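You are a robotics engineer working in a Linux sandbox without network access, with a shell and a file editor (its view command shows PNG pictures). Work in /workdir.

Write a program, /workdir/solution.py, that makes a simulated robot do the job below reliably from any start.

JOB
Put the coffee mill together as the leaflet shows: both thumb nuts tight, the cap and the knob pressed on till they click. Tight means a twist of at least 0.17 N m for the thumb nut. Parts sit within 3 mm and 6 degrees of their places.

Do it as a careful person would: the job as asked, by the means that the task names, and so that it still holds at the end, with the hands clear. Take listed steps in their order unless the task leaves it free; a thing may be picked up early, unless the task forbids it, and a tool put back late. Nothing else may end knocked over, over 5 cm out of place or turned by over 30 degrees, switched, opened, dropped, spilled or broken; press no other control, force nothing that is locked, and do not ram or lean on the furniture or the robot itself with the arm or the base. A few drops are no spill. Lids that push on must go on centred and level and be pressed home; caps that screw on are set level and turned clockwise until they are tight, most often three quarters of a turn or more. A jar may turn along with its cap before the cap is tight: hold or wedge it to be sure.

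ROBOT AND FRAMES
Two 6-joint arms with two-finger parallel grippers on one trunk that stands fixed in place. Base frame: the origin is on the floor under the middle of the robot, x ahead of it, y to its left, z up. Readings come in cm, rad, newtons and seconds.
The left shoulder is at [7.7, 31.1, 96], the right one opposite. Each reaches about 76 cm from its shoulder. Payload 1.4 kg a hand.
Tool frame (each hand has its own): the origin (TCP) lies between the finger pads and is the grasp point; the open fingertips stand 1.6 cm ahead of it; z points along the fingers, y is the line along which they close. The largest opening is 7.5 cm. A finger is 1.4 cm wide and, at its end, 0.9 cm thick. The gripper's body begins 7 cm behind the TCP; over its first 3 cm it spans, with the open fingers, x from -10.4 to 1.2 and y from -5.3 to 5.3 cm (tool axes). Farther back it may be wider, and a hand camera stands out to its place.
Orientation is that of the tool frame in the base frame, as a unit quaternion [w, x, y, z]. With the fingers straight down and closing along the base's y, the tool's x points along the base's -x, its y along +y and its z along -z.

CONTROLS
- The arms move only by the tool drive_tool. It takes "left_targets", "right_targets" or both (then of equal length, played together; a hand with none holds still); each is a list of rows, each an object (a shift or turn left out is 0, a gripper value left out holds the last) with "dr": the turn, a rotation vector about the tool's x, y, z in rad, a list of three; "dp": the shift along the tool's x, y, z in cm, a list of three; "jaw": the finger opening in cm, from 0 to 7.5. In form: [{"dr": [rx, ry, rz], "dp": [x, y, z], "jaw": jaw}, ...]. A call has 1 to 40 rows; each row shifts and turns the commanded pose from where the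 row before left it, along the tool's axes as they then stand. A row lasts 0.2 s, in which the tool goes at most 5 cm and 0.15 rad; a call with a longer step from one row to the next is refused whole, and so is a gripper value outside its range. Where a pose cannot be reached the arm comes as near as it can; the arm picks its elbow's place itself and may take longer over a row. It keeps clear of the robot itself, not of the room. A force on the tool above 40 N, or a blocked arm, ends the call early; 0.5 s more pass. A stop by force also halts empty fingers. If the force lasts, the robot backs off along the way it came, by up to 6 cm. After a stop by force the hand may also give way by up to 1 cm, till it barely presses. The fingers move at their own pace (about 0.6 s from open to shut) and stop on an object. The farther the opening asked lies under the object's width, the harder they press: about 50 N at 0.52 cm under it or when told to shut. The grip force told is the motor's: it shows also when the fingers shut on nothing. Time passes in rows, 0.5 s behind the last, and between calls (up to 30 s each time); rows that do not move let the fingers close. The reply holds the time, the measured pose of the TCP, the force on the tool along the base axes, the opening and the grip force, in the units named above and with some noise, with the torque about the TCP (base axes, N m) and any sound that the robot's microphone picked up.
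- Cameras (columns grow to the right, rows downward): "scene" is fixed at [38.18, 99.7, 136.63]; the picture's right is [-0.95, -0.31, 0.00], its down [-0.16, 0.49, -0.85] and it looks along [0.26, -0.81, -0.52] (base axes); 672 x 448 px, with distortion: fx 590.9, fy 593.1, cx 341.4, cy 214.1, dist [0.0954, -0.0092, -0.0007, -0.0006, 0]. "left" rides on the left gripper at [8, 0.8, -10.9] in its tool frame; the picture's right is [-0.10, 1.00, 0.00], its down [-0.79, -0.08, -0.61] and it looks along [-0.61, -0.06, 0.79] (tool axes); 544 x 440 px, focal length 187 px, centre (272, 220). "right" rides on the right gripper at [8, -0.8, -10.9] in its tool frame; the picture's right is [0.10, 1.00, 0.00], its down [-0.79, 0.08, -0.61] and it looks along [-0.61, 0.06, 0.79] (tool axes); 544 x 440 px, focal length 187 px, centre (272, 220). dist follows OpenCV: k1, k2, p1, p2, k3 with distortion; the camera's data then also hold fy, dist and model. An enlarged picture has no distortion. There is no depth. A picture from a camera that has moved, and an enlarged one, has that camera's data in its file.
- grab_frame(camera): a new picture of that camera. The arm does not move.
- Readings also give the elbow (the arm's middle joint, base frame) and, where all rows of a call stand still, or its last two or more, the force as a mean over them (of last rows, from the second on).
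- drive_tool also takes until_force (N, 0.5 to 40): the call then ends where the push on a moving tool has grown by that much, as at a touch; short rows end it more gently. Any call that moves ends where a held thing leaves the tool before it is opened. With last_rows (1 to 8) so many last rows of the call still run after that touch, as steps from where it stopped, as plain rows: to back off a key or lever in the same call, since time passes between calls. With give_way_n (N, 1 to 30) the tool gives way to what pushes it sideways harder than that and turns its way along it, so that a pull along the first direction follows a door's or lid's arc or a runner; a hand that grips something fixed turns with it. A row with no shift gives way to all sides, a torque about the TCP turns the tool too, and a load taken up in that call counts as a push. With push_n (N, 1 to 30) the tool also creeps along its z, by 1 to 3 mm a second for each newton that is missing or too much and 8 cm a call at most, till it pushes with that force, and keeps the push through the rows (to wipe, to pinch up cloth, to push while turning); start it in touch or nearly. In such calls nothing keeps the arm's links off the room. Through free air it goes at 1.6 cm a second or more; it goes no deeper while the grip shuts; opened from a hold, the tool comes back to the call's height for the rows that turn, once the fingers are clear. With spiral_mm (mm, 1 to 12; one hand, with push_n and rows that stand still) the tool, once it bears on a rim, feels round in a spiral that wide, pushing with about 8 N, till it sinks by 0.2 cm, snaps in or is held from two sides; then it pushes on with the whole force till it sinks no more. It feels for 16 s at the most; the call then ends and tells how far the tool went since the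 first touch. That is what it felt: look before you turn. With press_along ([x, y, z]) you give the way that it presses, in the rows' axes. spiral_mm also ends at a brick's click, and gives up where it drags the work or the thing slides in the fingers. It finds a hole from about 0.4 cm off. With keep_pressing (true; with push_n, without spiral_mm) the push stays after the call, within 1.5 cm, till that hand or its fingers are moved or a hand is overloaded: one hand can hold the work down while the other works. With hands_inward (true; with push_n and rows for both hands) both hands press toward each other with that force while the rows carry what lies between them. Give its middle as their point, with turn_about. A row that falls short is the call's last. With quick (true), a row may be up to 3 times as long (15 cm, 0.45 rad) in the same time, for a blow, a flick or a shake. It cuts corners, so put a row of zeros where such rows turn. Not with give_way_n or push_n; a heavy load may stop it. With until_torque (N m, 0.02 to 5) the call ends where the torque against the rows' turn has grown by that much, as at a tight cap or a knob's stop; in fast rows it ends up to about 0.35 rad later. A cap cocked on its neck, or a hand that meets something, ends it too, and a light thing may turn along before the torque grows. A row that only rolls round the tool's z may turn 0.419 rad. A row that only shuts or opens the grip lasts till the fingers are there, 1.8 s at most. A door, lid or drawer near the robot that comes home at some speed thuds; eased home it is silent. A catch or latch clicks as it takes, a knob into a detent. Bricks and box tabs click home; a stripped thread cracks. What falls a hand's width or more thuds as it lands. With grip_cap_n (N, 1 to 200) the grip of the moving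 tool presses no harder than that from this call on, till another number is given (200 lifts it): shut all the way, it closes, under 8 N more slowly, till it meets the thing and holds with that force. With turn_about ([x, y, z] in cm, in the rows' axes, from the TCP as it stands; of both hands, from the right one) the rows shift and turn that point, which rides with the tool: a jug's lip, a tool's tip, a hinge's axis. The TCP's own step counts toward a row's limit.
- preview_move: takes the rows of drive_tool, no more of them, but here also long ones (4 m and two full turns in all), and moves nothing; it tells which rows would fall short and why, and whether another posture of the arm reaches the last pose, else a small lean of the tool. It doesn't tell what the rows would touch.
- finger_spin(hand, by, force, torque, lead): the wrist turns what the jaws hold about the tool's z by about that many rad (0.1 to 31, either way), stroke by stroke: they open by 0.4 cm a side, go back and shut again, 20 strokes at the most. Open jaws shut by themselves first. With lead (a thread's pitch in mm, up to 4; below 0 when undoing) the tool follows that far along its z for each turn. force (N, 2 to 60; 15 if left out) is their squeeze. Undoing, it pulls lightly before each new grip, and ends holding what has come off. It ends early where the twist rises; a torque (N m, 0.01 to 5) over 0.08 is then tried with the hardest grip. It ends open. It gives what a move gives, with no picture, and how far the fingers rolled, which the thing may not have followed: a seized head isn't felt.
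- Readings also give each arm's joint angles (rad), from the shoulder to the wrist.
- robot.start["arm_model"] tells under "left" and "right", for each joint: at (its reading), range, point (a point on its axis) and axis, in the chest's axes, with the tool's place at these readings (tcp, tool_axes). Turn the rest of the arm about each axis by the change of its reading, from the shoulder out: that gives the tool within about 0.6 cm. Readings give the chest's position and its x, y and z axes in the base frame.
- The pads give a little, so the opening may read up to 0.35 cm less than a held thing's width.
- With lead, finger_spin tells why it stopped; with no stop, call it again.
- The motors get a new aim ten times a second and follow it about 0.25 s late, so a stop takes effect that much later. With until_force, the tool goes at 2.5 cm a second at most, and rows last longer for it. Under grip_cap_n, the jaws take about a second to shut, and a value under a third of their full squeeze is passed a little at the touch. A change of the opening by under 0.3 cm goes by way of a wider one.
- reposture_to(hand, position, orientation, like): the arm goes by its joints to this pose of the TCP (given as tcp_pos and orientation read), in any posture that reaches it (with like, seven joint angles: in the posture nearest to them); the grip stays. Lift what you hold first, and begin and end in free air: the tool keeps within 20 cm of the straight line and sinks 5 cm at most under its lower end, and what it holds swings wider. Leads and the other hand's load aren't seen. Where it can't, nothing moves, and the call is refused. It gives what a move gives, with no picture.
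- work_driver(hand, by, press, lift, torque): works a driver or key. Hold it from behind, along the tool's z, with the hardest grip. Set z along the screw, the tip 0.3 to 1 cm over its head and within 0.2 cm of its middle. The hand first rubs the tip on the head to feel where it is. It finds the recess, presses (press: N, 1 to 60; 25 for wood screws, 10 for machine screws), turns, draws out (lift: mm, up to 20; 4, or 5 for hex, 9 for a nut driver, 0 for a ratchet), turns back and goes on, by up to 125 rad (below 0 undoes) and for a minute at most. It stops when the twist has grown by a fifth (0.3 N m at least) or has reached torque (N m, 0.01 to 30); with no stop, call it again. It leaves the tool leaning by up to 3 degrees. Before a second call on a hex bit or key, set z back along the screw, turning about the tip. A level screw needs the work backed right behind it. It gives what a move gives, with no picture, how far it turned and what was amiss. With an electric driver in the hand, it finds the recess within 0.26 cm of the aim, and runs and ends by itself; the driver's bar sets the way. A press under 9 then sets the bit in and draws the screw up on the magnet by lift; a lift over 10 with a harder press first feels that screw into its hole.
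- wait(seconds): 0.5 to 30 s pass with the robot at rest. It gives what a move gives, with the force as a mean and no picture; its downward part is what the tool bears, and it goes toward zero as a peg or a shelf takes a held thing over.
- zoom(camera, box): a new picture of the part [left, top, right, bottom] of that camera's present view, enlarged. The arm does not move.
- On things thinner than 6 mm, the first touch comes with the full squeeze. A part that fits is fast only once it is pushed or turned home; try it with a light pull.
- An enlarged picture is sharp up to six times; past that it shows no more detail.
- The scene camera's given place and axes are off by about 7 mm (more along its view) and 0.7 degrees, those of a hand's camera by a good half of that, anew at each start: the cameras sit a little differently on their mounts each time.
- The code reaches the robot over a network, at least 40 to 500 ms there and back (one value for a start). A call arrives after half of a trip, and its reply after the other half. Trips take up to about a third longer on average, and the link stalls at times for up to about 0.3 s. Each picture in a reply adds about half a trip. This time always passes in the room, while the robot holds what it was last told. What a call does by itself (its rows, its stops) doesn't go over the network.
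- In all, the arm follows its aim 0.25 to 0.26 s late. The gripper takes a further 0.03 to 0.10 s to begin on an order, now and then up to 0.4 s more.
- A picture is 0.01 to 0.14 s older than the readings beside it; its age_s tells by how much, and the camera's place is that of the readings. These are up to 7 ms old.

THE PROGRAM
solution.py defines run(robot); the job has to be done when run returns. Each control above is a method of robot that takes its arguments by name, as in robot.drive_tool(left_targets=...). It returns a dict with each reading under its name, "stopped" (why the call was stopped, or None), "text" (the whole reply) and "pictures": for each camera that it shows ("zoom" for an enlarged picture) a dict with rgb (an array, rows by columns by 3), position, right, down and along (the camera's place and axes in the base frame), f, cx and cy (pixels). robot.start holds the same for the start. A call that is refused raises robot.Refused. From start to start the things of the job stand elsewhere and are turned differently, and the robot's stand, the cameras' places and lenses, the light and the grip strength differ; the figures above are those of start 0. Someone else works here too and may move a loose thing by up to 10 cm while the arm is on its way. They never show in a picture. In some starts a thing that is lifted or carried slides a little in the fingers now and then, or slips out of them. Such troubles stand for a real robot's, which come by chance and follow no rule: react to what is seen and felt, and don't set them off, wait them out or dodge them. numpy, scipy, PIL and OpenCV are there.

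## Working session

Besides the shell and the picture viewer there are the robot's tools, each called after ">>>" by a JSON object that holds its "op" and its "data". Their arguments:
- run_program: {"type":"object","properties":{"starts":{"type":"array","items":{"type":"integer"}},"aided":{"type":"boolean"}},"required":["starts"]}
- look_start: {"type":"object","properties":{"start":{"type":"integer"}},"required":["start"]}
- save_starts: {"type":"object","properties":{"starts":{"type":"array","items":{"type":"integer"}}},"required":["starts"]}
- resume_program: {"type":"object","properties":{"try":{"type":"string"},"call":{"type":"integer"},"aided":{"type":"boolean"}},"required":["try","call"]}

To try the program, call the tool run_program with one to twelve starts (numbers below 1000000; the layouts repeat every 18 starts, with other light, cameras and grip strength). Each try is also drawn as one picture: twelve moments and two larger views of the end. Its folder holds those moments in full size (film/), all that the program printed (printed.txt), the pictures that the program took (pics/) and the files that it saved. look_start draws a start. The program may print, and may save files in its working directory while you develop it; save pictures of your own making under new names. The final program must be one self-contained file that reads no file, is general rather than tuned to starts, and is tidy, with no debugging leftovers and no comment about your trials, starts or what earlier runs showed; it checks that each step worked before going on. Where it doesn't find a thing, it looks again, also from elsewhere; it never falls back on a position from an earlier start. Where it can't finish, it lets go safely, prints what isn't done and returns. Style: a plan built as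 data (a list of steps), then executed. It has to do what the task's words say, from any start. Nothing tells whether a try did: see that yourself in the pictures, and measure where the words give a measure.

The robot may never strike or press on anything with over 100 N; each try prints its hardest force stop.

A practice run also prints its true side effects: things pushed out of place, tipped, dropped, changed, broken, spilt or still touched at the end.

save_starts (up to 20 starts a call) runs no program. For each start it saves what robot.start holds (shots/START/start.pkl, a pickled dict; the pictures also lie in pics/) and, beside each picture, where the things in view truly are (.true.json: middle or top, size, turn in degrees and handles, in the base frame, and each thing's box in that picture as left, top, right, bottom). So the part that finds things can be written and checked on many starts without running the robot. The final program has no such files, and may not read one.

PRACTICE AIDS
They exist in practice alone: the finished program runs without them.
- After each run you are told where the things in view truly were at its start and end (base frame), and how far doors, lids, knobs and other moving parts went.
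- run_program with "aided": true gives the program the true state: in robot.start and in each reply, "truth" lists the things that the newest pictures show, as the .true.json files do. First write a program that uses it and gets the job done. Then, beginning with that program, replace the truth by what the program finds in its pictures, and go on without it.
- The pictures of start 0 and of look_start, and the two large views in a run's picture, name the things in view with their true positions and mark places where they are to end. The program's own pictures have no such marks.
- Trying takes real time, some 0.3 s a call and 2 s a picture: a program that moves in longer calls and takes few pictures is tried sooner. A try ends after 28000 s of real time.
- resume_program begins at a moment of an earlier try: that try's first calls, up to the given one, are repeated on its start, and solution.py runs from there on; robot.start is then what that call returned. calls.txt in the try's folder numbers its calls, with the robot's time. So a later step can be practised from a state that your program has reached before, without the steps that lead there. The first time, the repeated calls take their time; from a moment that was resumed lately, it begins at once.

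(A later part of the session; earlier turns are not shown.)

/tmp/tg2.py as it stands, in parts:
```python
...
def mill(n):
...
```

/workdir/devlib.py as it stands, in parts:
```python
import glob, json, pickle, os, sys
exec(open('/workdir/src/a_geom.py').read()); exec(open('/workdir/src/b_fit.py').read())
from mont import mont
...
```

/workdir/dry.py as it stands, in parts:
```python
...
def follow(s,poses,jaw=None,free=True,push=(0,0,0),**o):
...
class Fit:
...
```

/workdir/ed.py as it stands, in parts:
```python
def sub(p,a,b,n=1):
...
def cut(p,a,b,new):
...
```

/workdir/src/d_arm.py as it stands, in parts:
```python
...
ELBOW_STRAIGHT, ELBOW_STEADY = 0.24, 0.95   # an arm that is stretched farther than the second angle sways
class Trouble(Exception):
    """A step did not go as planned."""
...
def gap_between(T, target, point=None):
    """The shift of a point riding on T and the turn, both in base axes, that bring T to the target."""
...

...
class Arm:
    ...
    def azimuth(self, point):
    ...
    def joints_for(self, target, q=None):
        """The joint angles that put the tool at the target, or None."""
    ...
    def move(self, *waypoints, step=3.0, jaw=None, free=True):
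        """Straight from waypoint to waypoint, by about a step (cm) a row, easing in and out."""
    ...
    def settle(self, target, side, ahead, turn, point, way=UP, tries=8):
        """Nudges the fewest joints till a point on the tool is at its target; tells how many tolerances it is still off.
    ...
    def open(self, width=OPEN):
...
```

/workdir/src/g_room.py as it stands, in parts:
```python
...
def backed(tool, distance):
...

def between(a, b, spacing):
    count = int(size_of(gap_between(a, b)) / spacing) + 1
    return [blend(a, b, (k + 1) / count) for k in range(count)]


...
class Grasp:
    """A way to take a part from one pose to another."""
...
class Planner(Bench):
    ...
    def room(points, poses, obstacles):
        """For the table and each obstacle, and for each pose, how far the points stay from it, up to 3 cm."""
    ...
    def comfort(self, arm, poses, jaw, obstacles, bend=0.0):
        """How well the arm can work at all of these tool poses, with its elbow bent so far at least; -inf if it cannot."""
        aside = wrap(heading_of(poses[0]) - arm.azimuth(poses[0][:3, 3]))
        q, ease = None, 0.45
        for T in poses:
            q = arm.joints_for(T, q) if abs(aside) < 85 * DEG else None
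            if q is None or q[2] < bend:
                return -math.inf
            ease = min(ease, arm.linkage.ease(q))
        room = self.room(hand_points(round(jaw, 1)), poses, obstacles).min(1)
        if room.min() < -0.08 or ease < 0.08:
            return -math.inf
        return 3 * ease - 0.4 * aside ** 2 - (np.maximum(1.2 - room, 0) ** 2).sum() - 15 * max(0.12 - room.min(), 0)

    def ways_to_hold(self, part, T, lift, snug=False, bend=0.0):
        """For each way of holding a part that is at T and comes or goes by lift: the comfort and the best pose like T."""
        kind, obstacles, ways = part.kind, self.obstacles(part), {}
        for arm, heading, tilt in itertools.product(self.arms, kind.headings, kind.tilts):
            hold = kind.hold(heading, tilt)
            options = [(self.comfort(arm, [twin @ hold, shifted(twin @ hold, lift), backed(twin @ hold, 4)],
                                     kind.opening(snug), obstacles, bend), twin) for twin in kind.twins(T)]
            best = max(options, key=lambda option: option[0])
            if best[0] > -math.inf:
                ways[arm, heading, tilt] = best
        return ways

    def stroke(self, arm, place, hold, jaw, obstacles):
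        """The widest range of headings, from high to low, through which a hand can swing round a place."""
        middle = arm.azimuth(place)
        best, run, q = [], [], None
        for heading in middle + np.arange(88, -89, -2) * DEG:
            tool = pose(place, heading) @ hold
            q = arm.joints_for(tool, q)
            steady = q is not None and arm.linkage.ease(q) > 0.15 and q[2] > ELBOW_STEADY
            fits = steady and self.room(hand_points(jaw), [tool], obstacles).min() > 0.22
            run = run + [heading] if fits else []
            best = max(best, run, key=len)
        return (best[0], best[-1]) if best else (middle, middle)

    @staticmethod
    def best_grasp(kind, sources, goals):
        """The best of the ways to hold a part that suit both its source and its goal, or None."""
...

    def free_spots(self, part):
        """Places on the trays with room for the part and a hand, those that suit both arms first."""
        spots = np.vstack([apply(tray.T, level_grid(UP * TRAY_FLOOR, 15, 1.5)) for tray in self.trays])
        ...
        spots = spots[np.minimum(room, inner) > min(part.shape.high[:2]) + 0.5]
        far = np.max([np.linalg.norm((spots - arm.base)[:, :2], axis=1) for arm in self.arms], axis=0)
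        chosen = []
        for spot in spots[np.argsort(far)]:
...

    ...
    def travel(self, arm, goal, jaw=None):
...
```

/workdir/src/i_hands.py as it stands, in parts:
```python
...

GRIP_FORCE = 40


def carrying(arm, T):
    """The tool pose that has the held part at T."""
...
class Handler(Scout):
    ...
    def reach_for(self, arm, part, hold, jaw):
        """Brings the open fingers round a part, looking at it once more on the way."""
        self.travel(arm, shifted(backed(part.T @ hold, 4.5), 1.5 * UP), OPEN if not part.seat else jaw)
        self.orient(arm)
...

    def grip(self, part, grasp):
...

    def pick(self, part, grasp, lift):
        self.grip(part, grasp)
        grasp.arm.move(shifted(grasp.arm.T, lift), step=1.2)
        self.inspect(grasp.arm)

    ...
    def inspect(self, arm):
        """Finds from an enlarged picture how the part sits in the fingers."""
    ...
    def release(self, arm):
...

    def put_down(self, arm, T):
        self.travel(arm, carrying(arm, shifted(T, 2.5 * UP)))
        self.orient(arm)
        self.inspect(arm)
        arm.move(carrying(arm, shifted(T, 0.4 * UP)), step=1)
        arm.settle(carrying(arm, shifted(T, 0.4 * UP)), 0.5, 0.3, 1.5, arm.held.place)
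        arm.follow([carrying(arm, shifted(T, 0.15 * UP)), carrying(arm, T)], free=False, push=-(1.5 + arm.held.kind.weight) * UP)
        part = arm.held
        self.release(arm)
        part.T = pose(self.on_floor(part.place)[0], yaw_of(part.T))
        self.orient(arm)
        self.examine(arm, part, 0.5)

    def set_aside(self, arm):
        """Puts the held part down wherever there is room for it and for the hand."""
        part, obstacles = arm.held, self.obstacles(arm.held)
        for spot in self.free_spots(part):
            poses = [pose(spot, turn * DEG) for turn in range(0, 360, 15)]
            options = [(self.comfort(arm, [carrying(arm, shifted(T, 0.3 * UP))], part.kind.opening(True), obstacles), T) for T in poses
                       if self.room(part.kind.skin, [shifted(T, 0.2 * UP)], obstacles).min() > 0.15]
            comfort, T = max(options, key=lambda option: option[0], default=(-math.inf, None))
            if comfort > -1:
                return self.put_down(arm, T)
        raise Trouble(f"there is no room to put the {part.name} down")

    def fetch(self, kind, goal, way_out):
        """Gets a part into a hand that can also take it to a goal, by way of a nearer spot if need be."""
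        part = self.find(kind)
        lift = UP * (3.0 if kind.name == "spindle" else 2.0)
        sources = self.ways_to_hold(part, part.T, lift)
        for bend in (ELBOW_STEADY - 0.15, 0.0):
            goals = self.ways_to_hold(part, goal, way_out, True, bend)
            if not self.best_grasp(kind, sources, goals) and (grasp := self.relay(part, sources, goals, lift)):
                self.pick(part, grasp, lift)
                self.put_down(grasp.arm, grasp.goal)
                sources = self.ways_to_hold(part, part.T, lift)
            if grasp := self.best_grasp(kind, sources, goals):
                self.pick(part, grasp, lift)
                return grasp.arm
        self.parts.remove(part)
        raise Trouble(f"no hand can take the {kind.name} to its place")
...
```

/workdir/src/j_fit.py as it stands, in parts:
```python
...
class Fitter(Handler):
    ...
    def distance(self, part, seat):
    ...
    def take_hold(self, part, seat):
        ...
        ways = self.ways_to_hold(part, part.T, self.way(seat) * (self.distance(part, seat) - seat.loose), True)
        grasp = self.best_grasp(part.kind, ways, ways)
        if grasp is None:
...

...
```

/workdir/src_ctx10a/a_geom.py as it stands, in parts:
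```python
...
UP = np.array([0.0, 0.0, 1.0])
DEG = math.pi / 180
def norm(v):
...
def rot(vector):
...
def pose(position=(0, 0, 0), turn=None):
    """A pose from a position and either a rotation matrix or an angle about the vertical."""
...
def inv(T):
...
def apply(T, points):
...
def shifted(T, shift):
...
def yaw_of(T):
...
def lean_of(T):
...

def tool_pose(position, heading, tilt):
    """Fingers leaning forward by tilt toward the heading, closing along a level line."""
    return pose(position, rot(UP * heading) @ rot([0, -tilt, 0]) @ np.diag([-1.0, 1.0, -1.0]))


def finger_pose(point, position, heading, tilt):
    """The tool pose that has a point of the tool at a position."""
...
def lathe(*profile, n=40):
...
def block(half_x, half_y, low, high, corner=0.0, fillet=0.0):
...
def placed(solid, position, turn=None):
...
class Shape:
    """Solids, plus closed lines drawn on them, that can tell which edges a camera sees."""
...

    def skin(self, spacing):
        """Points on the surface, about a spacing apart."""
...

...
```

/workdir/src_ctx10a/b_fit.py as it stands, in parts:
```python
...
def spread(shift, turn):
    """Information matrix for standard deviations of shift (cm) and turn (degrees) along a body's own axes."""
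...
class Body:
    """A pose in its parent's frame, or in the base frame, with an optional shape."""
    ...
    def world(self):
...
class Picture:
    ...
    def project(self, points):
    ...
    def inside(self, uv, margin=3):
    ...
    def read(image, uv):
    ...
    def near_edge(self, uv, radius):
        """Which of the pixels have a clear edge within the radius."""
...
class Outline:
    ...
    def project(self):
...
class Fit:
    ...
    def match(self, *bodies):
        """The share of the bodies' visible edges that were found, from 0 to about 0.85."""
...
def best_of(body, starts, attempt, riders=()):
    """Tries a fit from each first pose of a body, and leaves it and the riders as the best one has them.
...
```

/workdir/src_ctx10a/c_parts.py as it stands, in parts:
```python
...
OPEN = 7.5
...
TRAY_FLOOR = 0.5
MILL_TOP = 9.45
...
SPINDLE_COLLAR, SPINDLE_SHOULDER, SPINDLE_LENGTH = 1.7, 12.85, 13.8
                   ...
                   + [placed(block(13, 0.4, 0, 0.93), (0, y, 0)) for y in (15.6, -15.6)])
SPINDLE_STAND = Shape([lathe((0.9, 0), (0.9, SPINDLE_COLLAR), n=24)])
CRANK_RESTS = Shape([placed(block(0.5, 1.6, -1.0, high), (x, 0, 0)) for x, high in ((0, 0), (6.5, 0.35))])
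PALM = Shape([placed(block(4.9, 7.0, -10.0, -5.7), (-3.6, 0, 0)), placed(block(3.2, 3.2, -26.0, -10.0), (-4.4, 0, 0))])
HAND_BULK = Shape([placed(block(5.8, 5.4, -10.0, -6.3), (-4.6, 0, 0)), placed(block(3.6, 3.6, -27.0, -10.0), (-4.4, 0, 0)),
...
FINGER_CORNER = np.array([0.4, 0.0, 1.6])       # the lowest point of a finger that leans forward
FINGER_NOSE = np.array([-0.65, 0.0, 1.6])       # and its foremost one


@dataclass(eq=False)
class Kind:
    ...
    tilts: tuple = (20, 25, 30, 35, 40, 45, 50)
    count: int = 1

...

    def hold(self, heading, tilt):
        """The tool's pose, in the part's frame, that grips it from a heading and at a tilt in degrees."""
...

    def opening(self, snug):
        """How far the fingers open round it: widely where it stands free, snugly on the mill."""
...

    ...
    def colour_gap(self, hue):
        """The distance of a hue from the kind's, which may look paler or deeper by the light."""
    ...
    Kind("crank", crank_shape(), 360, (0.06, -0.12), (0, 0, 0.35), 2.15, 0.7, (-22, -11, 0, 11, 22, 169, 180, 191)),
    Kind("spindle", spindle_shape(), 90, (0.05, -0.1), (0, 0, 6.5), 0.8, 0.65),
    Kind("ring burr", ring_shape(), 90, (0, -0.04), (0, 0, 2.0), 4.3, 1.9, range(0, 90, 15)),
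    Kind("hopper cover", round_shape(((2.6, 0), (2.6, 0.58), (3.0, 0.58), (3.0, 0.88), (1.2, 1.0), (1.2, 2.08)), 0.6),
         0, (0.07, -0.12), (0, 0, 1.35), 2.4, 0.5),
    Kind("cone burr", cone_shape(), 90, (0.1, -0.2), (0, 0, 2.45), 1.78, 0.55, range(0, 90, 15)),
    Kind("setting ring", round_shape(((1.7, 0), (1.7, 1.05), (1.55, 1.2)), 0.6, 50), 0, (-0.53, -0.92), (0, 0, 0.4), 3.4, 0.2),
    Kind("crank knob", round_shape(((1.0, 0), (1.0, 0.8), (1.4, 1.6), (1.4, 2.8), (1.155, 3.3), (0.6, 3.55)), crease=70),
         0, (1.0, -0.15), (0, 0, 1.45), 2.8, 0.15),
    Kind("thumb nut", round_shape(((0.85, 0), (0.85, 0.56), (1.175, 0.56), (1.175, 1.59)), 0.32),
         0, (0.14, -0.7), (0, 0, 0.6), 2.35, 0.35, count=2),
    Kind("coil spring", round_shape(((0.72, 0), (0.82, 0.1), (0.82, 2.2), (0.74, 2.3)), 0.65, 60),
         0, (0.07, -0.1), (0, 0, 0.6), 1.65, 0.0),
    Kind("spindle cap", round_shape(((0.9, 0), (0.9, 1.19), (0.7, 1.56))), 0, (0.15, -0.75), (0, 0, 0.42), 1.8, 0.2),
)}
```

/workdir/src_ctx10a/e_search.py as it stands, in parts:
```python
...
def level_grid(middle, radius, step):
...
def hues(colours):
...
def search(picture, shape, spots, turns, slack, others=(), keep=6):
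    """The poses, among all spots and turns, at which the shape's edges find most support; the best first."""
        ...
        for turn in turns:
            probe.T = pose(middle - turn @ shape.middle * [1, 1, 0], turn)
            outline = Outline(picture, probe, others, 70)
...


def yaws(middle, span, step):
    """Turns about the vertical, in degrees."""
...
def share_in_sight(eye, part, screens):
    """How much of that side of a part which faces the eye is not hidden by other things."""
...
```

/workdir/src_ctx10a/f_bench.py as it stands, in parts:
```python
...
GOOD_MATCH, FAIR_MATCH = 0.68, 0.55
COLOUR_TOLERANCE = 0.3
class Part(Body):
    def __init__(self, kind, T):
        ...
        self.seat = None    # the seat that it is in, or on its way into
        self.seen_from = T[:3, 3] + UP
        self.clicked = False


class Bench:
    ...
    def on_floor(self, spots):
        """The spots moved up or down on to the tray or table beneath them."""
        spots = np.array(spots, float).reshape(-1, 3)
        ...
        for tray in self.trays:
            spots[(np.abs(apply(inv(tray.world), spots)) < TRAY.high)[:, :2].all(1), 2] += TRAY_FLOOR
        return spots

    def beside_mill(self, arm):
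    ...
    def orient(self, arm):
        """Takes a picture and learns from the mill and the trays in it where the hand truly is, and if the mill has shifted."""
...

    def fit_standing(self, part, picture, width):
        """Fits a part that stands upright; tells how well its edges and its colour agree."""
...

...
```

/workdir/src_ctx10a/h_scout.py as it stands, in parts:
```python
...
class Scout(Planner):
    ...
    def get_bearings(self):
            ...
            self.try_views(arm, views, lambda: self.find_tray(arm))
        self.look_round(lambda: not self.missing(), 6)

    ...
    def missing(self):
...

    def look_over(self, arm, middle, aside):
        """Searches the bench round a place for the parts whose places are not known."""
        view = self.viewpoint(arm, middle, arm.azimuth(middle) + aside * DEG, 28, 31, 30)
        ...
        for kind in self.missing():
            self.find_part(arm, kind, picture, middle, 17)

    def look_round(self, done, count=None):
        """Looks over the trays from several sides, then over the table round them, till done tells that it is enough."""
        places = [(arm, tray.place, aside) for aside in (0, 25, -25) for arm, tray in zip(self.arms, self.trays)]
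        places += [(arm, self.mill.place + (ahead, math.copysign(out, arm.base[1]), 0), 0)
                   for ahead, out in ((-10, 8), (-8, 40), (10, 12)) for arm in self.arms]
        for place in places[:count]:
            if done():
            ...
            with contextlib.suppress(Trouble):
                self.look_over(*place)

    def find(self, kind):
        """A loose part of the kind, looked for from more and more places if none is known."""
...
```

View /workdir/runs/027_start85/film.png

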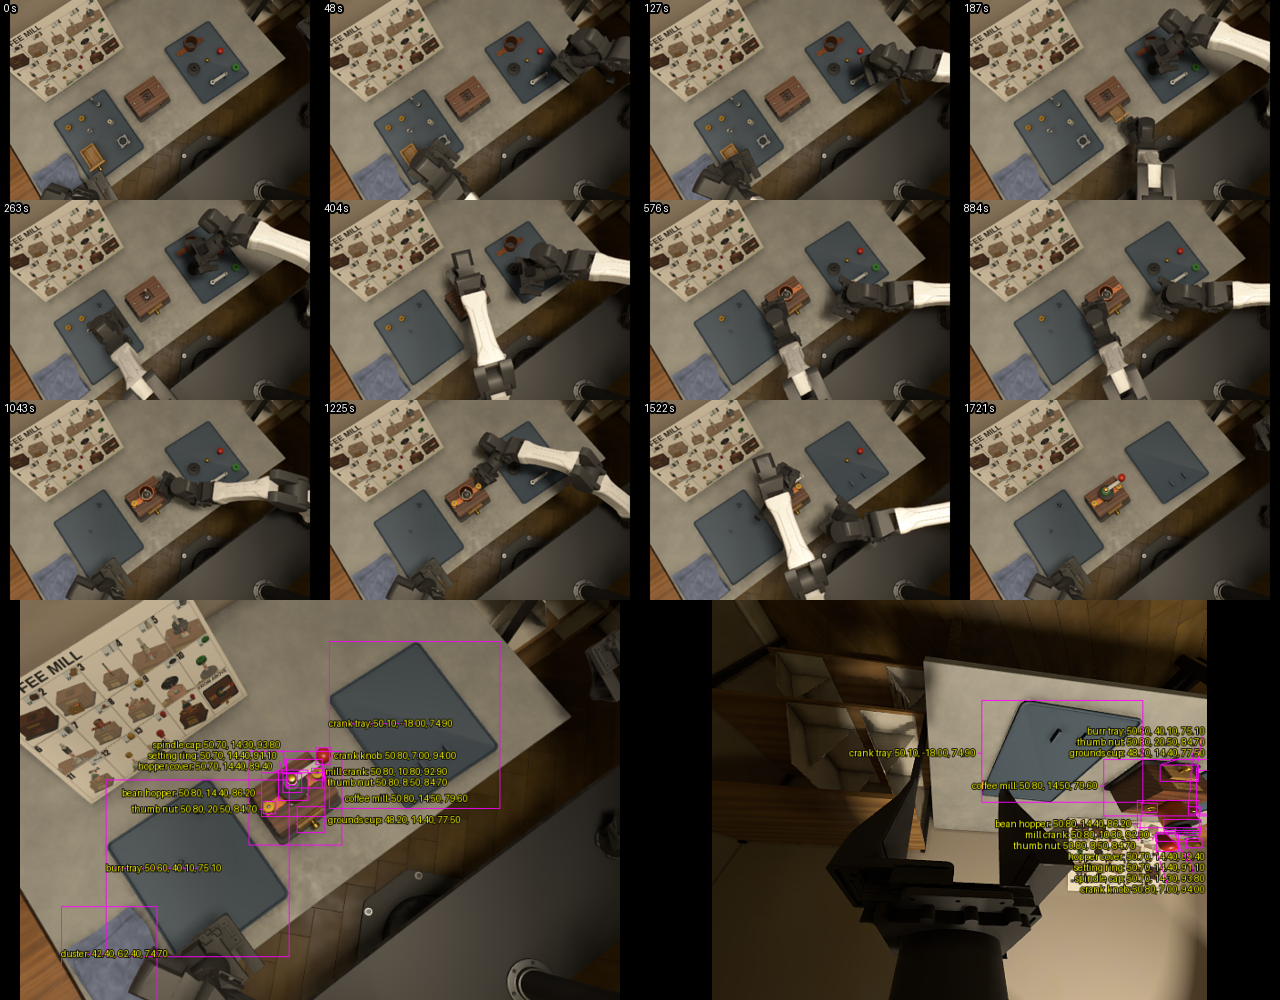

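```bash
cd /workdir && export OMP_NUM_THREADS=1 && cat > /tmp/e.py <<'EOF'
exec(open('/workdir/ed.py').read())
# geometry
sub('a_geom.py','''def tool_pose(position''','''def leaning(heading, lean):
    """The turn that tips an upright axis toward a heading."""
    return rot(UP * heading) @ rot([0, lean, 0])


def tool_pose(position''')
sub('a_geom.py','''    return pose(position, rot(UP * heading) @ rot([0, -tilt, 0]) @ np.diag([-1.0, 1.0, -1.0]))''','''    return pose(position, leaning(heading, -tilt) @ np.diag([-1.0, 1.0, -1.0]))''')
sub('a_geom.py','''    def skin(self''','''    def resting(self, spot, turn):
        """The pose in which the shape, so turned, rests on a floor with its middle over a spot."""
        return pose(spot - turn @ self.middle * [1, 1, 0] - UP * (self.points @ turn[2]).min(), turn)

    def skin(self''')
sub('e_search.py','''pose(middle - turn @ shape.middle * [1, 1, 0], turn)''','''shape.resting(middle, turn)''')
# kinds
sub('c_parts.py','''SPINDLE_STAND = Shape([lathe((0.9, 0), (0.9, SPINDLE_COLLAR), n=24)])
CRANK_RESTS = Shape([placed(block(0.5, 1.6, -1.0, high), (x, 0, 0)) for x, high in ((0, 0), (6.5, 0.35))])
''','''STANDS = {"spindle": Shape([lathe((0.9, 0), (0.9, SPINDLE_COLLAR), n=24)]),
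          "coil spring": Shape([lathe((0.5, 0), (0.5, 0.9), n=16)]),
          "crank": Shape([placed(block(0.5, 1.6, -1.0, high), (x, 0, 0)) for x, high in ((0, 0), (6.5, 0.35))])}
''')
sub('c_parts.py','''# and its foremost one
''','''# and its foremost one
FINGER_PAD = np.array([0.05, 0.0, 1.3])         # where it holds a part that has toppled
''')
sub('c_parts.py','''    count: int = 1
''','''    leans: tuple = ()   # degrees, by which its axis may lean when it has toppled
    count: int = 1
''')
cut('c_parts.py','    def hold(self','    def opening','''    def holds(self, toppled):
        """The tool poses, in the part's frame, that grip it: from the side and above or, if it has toppled, from all round."""
        if toppled:
            return [finger_pose(FINGER_PAD, self.grip + 0.5 * UP, 0, tilt * DEG) for tilt in range(-180, 180, 5)]
        return [finger_pose(FINGER_CORNER, self.grip - rot(UP * heading * DEG) @ [0.15, 0, 0], heading * DEG, tilt * DEG)
                for heading in self.headings for tilt in self.tilts]

''')
sub('c_parts.py','(0, 0, 6.5), 0.8, 0.65)','(0, 0, 6.5), 0.8, 0.65, leans=(92,))')
sub('c_parts.py','4.3, 1.9, range(0, 90, 15))','4.3, 1.9, range(0, 90, 15), leans=(90, 180))')
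sub('c_parts.py','1.78, 0.55, range(0, 90, 15))','1.78, 0.55, range(0, 90, 15), leans=(98, 180))')
sub('c_parts.py','2.8, 0.15)','2.8, 0.15, leans=(90,))')
sub('c_parts.py','2.35, 0.35, count=2)','2.35, 0.35, leans=(60, 90, 180), count=2)')
sub('c_parts.py','1.65, 0.0)','1.65, 0.0, leans=(90,))')
sub('c_parts.py','''(0.7, 1.56))), 0, (0.15, -0.75), (0, 0, 0.42), 1.8, 0.2)''','''(0.7, 1.56))),
         0, (0.15, -0.75), (0, 0, 0.42), 1.8, 0.2, leans=(90, 180))''')
# bench
sub('f_bench.py','''        self.seen_from =''','''        self.toppled = lean_of(T) > 30 * DEG
        self.seen_from =''')
sub('f_bench.py','''on to the tray or table beneath them."""''','''on to the mill, tray or table beneath them."""''')
sub('f_bench.py','''2] += TRAY_FLOOR
''','''2] += TRAY_FLOOR
        spots[(np.abs(apply(inv(self.mill.T), spots))[:, :2] < (7.5, 5.5)).all(1), 2] += MILL_TOP
''')
cut('f_bench.py','    def fit_standing',None,'''    def fit_resting(self, part, picture, width):
        """Fits a part that rests on a level floor; tells how well its edges and its colour agree."""
        turn = [2, 2, 10] if part.toppled else [0.1, 2 if part.name == "crank" else 0.1, 10 if part.kind.period else 0.01]
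        axes = np.kron(np.eye(2), part.T[:3, :3] if part.toppled else np.eye(3))
        fit = Fit([(picture, part)], {part: (part.T, axes.T @ spread([0.6, 0.6, width / 6], turn) @ axes)}, self.screens, width)
        return fit.match(part) - max(0.0, colour_gap(picture, part, self.screens) - COLOUR_TOLERANCE), fit

    def candidates(self, kind, lean, picture, middle, radius):
        """The few likeliest poses round a place for a part whose axis leans by so many degrees, as parts."""
        shape = kind.shape
        period = 360 if lean % 180 else kind.period * (kind.name not in ("spindle", "cone burr"))
        slack = 0.3 if period and shape.reach > 4 else 0.17
        turns = [leaning(yaw, lean * DEG) for yaw in np.arange(0, max(period, 1) * DEG, 1.6 * slack / shape.reach)]
        spots = self.on_floor(level_grid(middle, radius, 1.3 * slack))
        if kind.name == "crank":
            spots = np.vstack([spots, spots + UP])
        uv = picture.project(spots + apply(shape.resting(0 * UP, turns[0]), shape.middle))
        keep = picture.inside(uv, 5)
        keep &= kind.colour_gap(hues(picture.smooth[tuple(np.clip(uv, 0, picture.size - 1).astype(int).T[::-1])])) < 2.25 * COLOUR_TOLERANCE
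        keep &= picture.near_edge(uv, 0.6 * min(shape.high - shape.low) * picture.f / norm(middle - picture.camera.place))
        for body in [self.mill] + self.parts:
            keep &= body.shape.distance(apply(inv(body.world), spots + 0.6 * UP)) > 0.5
        parts = [Part(kind, T) for T in search(picture, shape, spots[keep], turns, slack, self.screens, 10)]
        parts = [part for part in parts if share_in_sight(picture.camera.place, part, self.screens) > 0.55][:6]
        scores = {part: self.fit_resting(part, picture, 2 * slack)[0] for part in parts}
        return sorted([part for part in parts if scores[part] > 0.5], key=scores.get, reverse=True)[:3]

    def find_part(self, arm, kind, leans, picture, middle, radius):
        """Searches round a place for a part not yet known, and checks it in enlarged pictures."""
        scores = {}
        for lean in leans:
            for part in self.candidates(kind, lean, picture, middle, radius):
                if (score := self.examine(arm, part)) > FAIR_MATCH + 0.03 * part.toppled:
                    scores[part] = score
                    break
        part = max(scores, key=scores.get, default=None)
        if part:
            part.seen_from = arm.camera.place
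            self.add(part)
        return part

    def add(self, part):
        """Notes a part and, at the first sight of it, the stand that it has on its tray."""
        self.parts.append(part)
        if part.name in STANDS and not any(stand.name == part.name + " stand" for stand in self.stands):
            self.stands.append(Body(part.name + " stand", STANDS[part.name], part.T))

    def examine(self, arm, part, width=0.3):
        """Fits a resting part to an enlarged picture of it."""
        shape = part.shape
        picture = arm.picture(apply(part.world, shape.middle), shape.reach + 0.6)
        first, angles = part.T, (0, 30, -30) if part.name in ("spindle", "cone burr") and not part.toppled else (0,)
        score, _ = best_of(part, [first @ pose(turn=angle * DEG) for angle in angles], lambda: self.fit_resting(part, picture, width))
        part.T = min(part.kind.twins(part.T), key=lambda twin: norm(gap_between(first, twin)[3:]))
        return score
''')
# scout
sub('h_scout.py','self.look_round(lambda: not self.missing(), 6)','self.look_round(lambda: not self.missing(), at_first=True)')
sub('h_scout.py','def look_over(self, arm, middle, aside):','def look_over(self, arm, middle, aside, at_first):')
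sub('h_scout.py','whose places are not known."""','whose places are not known. At first they all stand upright."""')
sub('h_scout.py','self.find_part(arm, kind, picture, middle, 17)','self.find_part(arm, kind, (0,) if at_first else (0, *kind.leans), picture, middle, 17)')
sub('h_scout.py','def look_round(self, done, count=None):','def look_round(self, done, at_first=False):')
sub('h_scout.py','''        places += [(arm, self.mill.place + (ahead, math.copysign(out, arm.base[1]), 0), 0)
                   for ahead, out in ((-10, 8), (-8, 40), (10, 12)) for arm in self.arms]
        for place in places[:count]:''','''        if not at_first:
            places += [(arm, self.mill.place + (ahead, math.copysign(out, arm.base[1]), 0), 0)
                       for ahead, out in ((-10, 8), (-8, 40), (10, 12)) for arm in self.arms]
        for place in places:''')
sub('h_scout.py','self.look_over(*place)','self.look_over(*place, at_first)')
# planner
sub('g_room.py','''def between(a''','''def poised(tool):
    """Where a hand waits before it reaches for a part."""
    return shifted(backed(tool, 4.5), 1.5 * UP)


def between(a''')
sub('g_room.py','''        q, ease = None, 0.45
        for T in poses:
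            q = arm.joints_for(T, q) if abs(aside) < 85 * DEG else None
''','''        if abs(aside) > 85 * DEG or abs(poses[0][2, 1]) > 0.2 or poses[0][2, 2] > 0.05:
            return -math.inf
        q, ease = None, 0.45
        for T in poses:
            q = arm.joints_for(T, q)
''')
cut('g_room.py','    def ways_to_hold','    def stroke','''    def ways_to_hold(self, part, T, lift, snug=False, bend=0.0):
        """The ways of holding a part that is at T and comes or goes by lift, as grasps that leave it where it is."""
        kind, obstacles, twins, ways = part.kind, self.obstacles(part), part.kind.twins(T), {}
        for arm, (number, hold) in itertools.product(self.arms, enumerate(kind.holds(part.toppled))):
            comforts = [self.comfort(arm, [tool, shifted(tool, lift), poised(tool)], kind.opening(snug), obstacles, bend)
                        for tool in np.array(twins) @ hold]
            if max(comforts) > -math.inf:
                twin, tilt = twins[np.argmax(comforts)], math.pi - lean_of(hold)
                ways[arm, number] = Grasp(arm, max(comforts) - 1.5 * (tilt - 33 * DEG) ** 2, hold, twin, twin)
        return ways

''')
cut('g_room.py','    def best_grasp','    def free_spots','''    def best_grasp(sources, goals):
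        """The best of the ways to hold a part that suit both its source and its goal, or None."""
        grasps = [Grasp(way.arm, way.score + goals[key].score, way.hold, way.source, goals[key].goal)
                  for key, way in sources.items() if key in goals]
        return max(grasps, key=lambda grasp: grasp.score, default=None)

''')
sub('g_room.py','''    def free_spots(self, part):
        """Places on the trays with room for the part and a hand, those that suit both arms first."""''','''    def free_spots(self, part, arms):
        """Places on the trays with room for the part and a hand, those first that are near to all of the arms."""''')
sub('g_room.py','axis=1) for arm in self.arms], axis=0)\n        chosen','axis=1) for arm in arms], axis=0)\n        chosen')
sub('j_fit.py','self.best_grasp(part.kind, ways, ways)','self.best_grasp(ways, ways)')
# hands
sub('i_hands.py','GRIP_FORCE = 40\n','GRIP_FORCE = 40\nLIFT = 2.5 * UP\n')
sub('i_hands.py','shifted(backed(part.T @ hold, 4.5), 1.5 * UP), OPEN','poised(part.T @ hold), OPEN')
sub('i_hands.py','''    def pick(self, part, grasp, lift):
        self.grip(part, grasp)
        grasp.arm.move(shifted(grasp.arm.T, lift), step=1.2)''','''    def pick(self, part, grasp):
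        self.grip(part, grasp)
        grasp.arm.move(shifted(grasp.arm.T, LIFT), step=1.2)''')
cut('i_hands.py','    def put_down',None,'''    def put_down(self, arm, T):
        """Sets the held part down and looks at it; one that had toppled may end up any way round, and is searched for anew."""
        part = arm.held
        self.travel(arm, carrying(arm, shifted(T, LIFT)))
        self.orient(arm)
        self.inspect(arm)
        arm.move(carrying(arm, shifted(T, 0.4 * UP)), step=1)
        arm.settle(carrying(arm, shifted(T, 0.4 * UP)), 0.5, 0.3, 1.5, part.place)
        arm.follow([carrying(arm, shifted(T, 0.15 * UP)), carrying(arm, T)], free=False, push=-(1.5 + part.kind.weight) * UP)
        self.release(arm)
        if not part.toppled:
            part.T = pose(self.on_floor(part.place)[0], yaw_of(part.T))
            self.orient(arm)
        if part.toppled or self.examine(arm, part, 0.5) < 0.5:
            self.parts.remove(part)

    def has_room(self, part, T):
        return self.room(part.kind.skin, [shifted(T, 0.2 * UP)], self.obstacles(part)).min() > 0.15

    def set_aside(self, arm):
        """Puts the held part down wherever there is room for it and for the hand."""
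        part, obstacles = arm.held, self.obstacles(arm.held)
        stance = part.world[:3, :3] if part.toppled else np.eye(3)
        for spot in self.free_spots(part, self.arms):
            poses = [T for turn in yaws(0, 360, 15) if self.has_room(part, T := part.shape.resting(spot, turn @ stance))]
            comforts = [self.comfort(arm, [carrying(arm, shifted(T, rise)) for rise in (0.3 * UP, LIFT)],
                                     part.kind.opening(True), obstacles) for T in poses]
            if max(comforts, default=-math.inf) > -2:
                return self.put_down(arm, poses[np.argmax(comforts)])
        raise Trouble(f"there is no room to put the {part.name} down")

    def relay(self, part, poses, goals=None):
        """Moves a part to the first of the poses that a hand can take it to, and another on to one of the goals; tells if it did."""
        sources = self.ways_to_hold(part, part.T, LIFT)
        for T in poses if sources else []:
            ways = self.ways_to_hold(part, T, LIFT) if self.has_room(part, T) else {}
            if self.best_grasp(ways, goals or ways) and (grasp := self.best_grasp(sources, ways)):
                self.pick(part, grasp)
                self.put_down(grasp.arm, grasp.goal)
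                return True
        return False

    def stand_up(self, part):
        """Turns a toppled part as far upright as a hand can, near the robot, and lets it tip on to its foot."""
        places = [(spot, arm.azimuth(spot) + turn * DEG) for arm in self.arms for spot in self.free_spots(part, [arm])[:4]
                  for turn in (0, 180)]
        leans = np.arange(lean_of(part.T) / DEG - 70, lean_of(part.T) / DEG, 5).clip(0)
        if not self.relay(part, [part.shape.resting(spot, leaning(heading, lean * DEG)) for lean in leans for spot, heading in places]):
            self.parts.remove(part)
            raise Trouble(f"no hand can stand the {part.name} up")

    def waystations(self, part):
        """Poses on the trays for a part that one hand passes to the other, or takes anew from another side."""
        if part.toppled:
            return [part.shape.resting(spot, leaning(arm.azimuth(spot) + turn * DEG, lean_of(part.T))) for arm in self.arms
                    for spot in self.free_spots(part, [arm])[:8] for turn in (0, 30, -30, 60, -60)]
        spots = self.free_spots(part, self.arms)[:12] if part.name != "spindle" else []
        return [pose(spot, yaw_of(part.T) + turn * DEG) for spot in spots for turn in (0, 35, -35, 70, -70)[:5 if part.kind.period > 90 else 1]]

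    def fetch(self, kind, goal, way_out):
        """Gets a part into a hand that can also take it to a goal, first standing it up or moving it nearer if need be."""
        for _ in range(6):
            part = self.find(kind)
            if part.toppled and kind.name != "spindle":
                self.stand_up(part)
                continue
            sources = self.ways_to_hold(part, part.T, LIFT)
            for bend in (ELBOW_STEADY - 0.15, 0.0):
                goals = self.ways_to_hold(part, goal, way_out, True, bend)
                if grasp := self.best_grasp(sources, goals):
                    self.pick(part, grasp)
                    return grasp.arm
                if goals and self.relay(part, self.waystations(part), goals):
                    break
            else:
                self.parts.remove(part)
                break
        raise Trouble(f"no hand can take the {kind.name} to its place")
''')
EOF
python /tmp/e.py && grep -n "fit_standing\|free_spots\|\.hold(\|SPINDLE_STAND\|CRANK_RESTS\|best_grasp" src/*.py dev*.py dry.py ideal.py | cut -c1-150
```

```text
src/g_room.py:121:    def best_grasp(sources, goals):
src/g_room.py:127:    def free_spots(self, part, arms):
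src/i_hands.py:121:        for spot in self.free_spots(part, self.arms):
src/i_hands.py:134:            if self.best_grasp(ways, goals or ways) and (grasp := self.best_grasp(sources, ways)):
src/i_hands.py:142:        places = [(spot, arm.azimuth(spot) + turn * DEG) for arm in self.arms for spot in self.free_spots(part, [arm])[:4]
src/i_hands.py:153:                    for spot in self.free_spots(part, [arm])[:8] for turn in (0, 30, -30, 60, -60)]
src/i_hands.py:154:        spots = self.free_spots(part, self.arms)[:12] if part.name != "spindle" else []
src/i_hands.py:167:                if grasp := self.best_grasp(sources, goals):
src/j_fit.py:207:        grasp = self.best_grasp(ways, ways)
```

```bash
cd /workdir && ls && wc -l src/*.py && ls runs | tail -30
```

```text
G1.pkl
P1.pkl
Q1.pkl
__pycache__
build.py
cal0.pkl
cal1.pkl
cal12.pkl
cal15.pkl
cal2.pkl
cal4.pkl
cal6.pkl
cal9.pkl
dev0.py
devhook.py
devlib.py
devmore.py
dry.py
ed.py
exp
fr_012_start3.pkl
fr_013_start3.pkl
fr_014_start14.pkl
fr_014_start3.pkl
ideal.py
kin.py
ld.py
lg.sh
m1.py
m10.py
m11.py
m12.py
m13.py
m2.py
m3.py
m4.py
m5.py
m6.py
m7.py
m8.py
m9.py
mont.py
pics
plot.py
rep.py
rp.py
runs
shapes0.py
shapes1.py
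shapes2.py
shots
solution.py
src
src_ctx10a
src_ctx3
src_ctx5
src_ctx6
src_ctx7
src_ctx9a
st.py
start0
survey.pkl
t1.py
t10.py
t2.py
t3.py
t4.py
t5.py
t6.py
t7.py
t8.py
t9.py
truth0.pkl
v
   219 src/a_geom.py
   251 src/b_fit.py
   162 src/c_parts.py
   377 src/d_arm.py
    62 src/e_search.py
   183 src/f_bench.py
   210 src/g_room.py
    64 src/h_scout.py
   175 src/i_hands.py
   243 src/j_fit.py
   219 src/k_steps.py
    53 src/z_run.py
  2218 total
024_start45
024_start46
024_start47
024_start48
024_start53
025_start24
025_start25
025_start31
025_start32
025_start42
025_start43
025_start54
025_start55
025_start56
025_start58
025_start63
025_start70
026_start25
027_start72
027_start73
027_start74
027_start76
027_start78
027_start79
027_start81
027_start82
027_start84
027_start85
027_start86
027_start88
```

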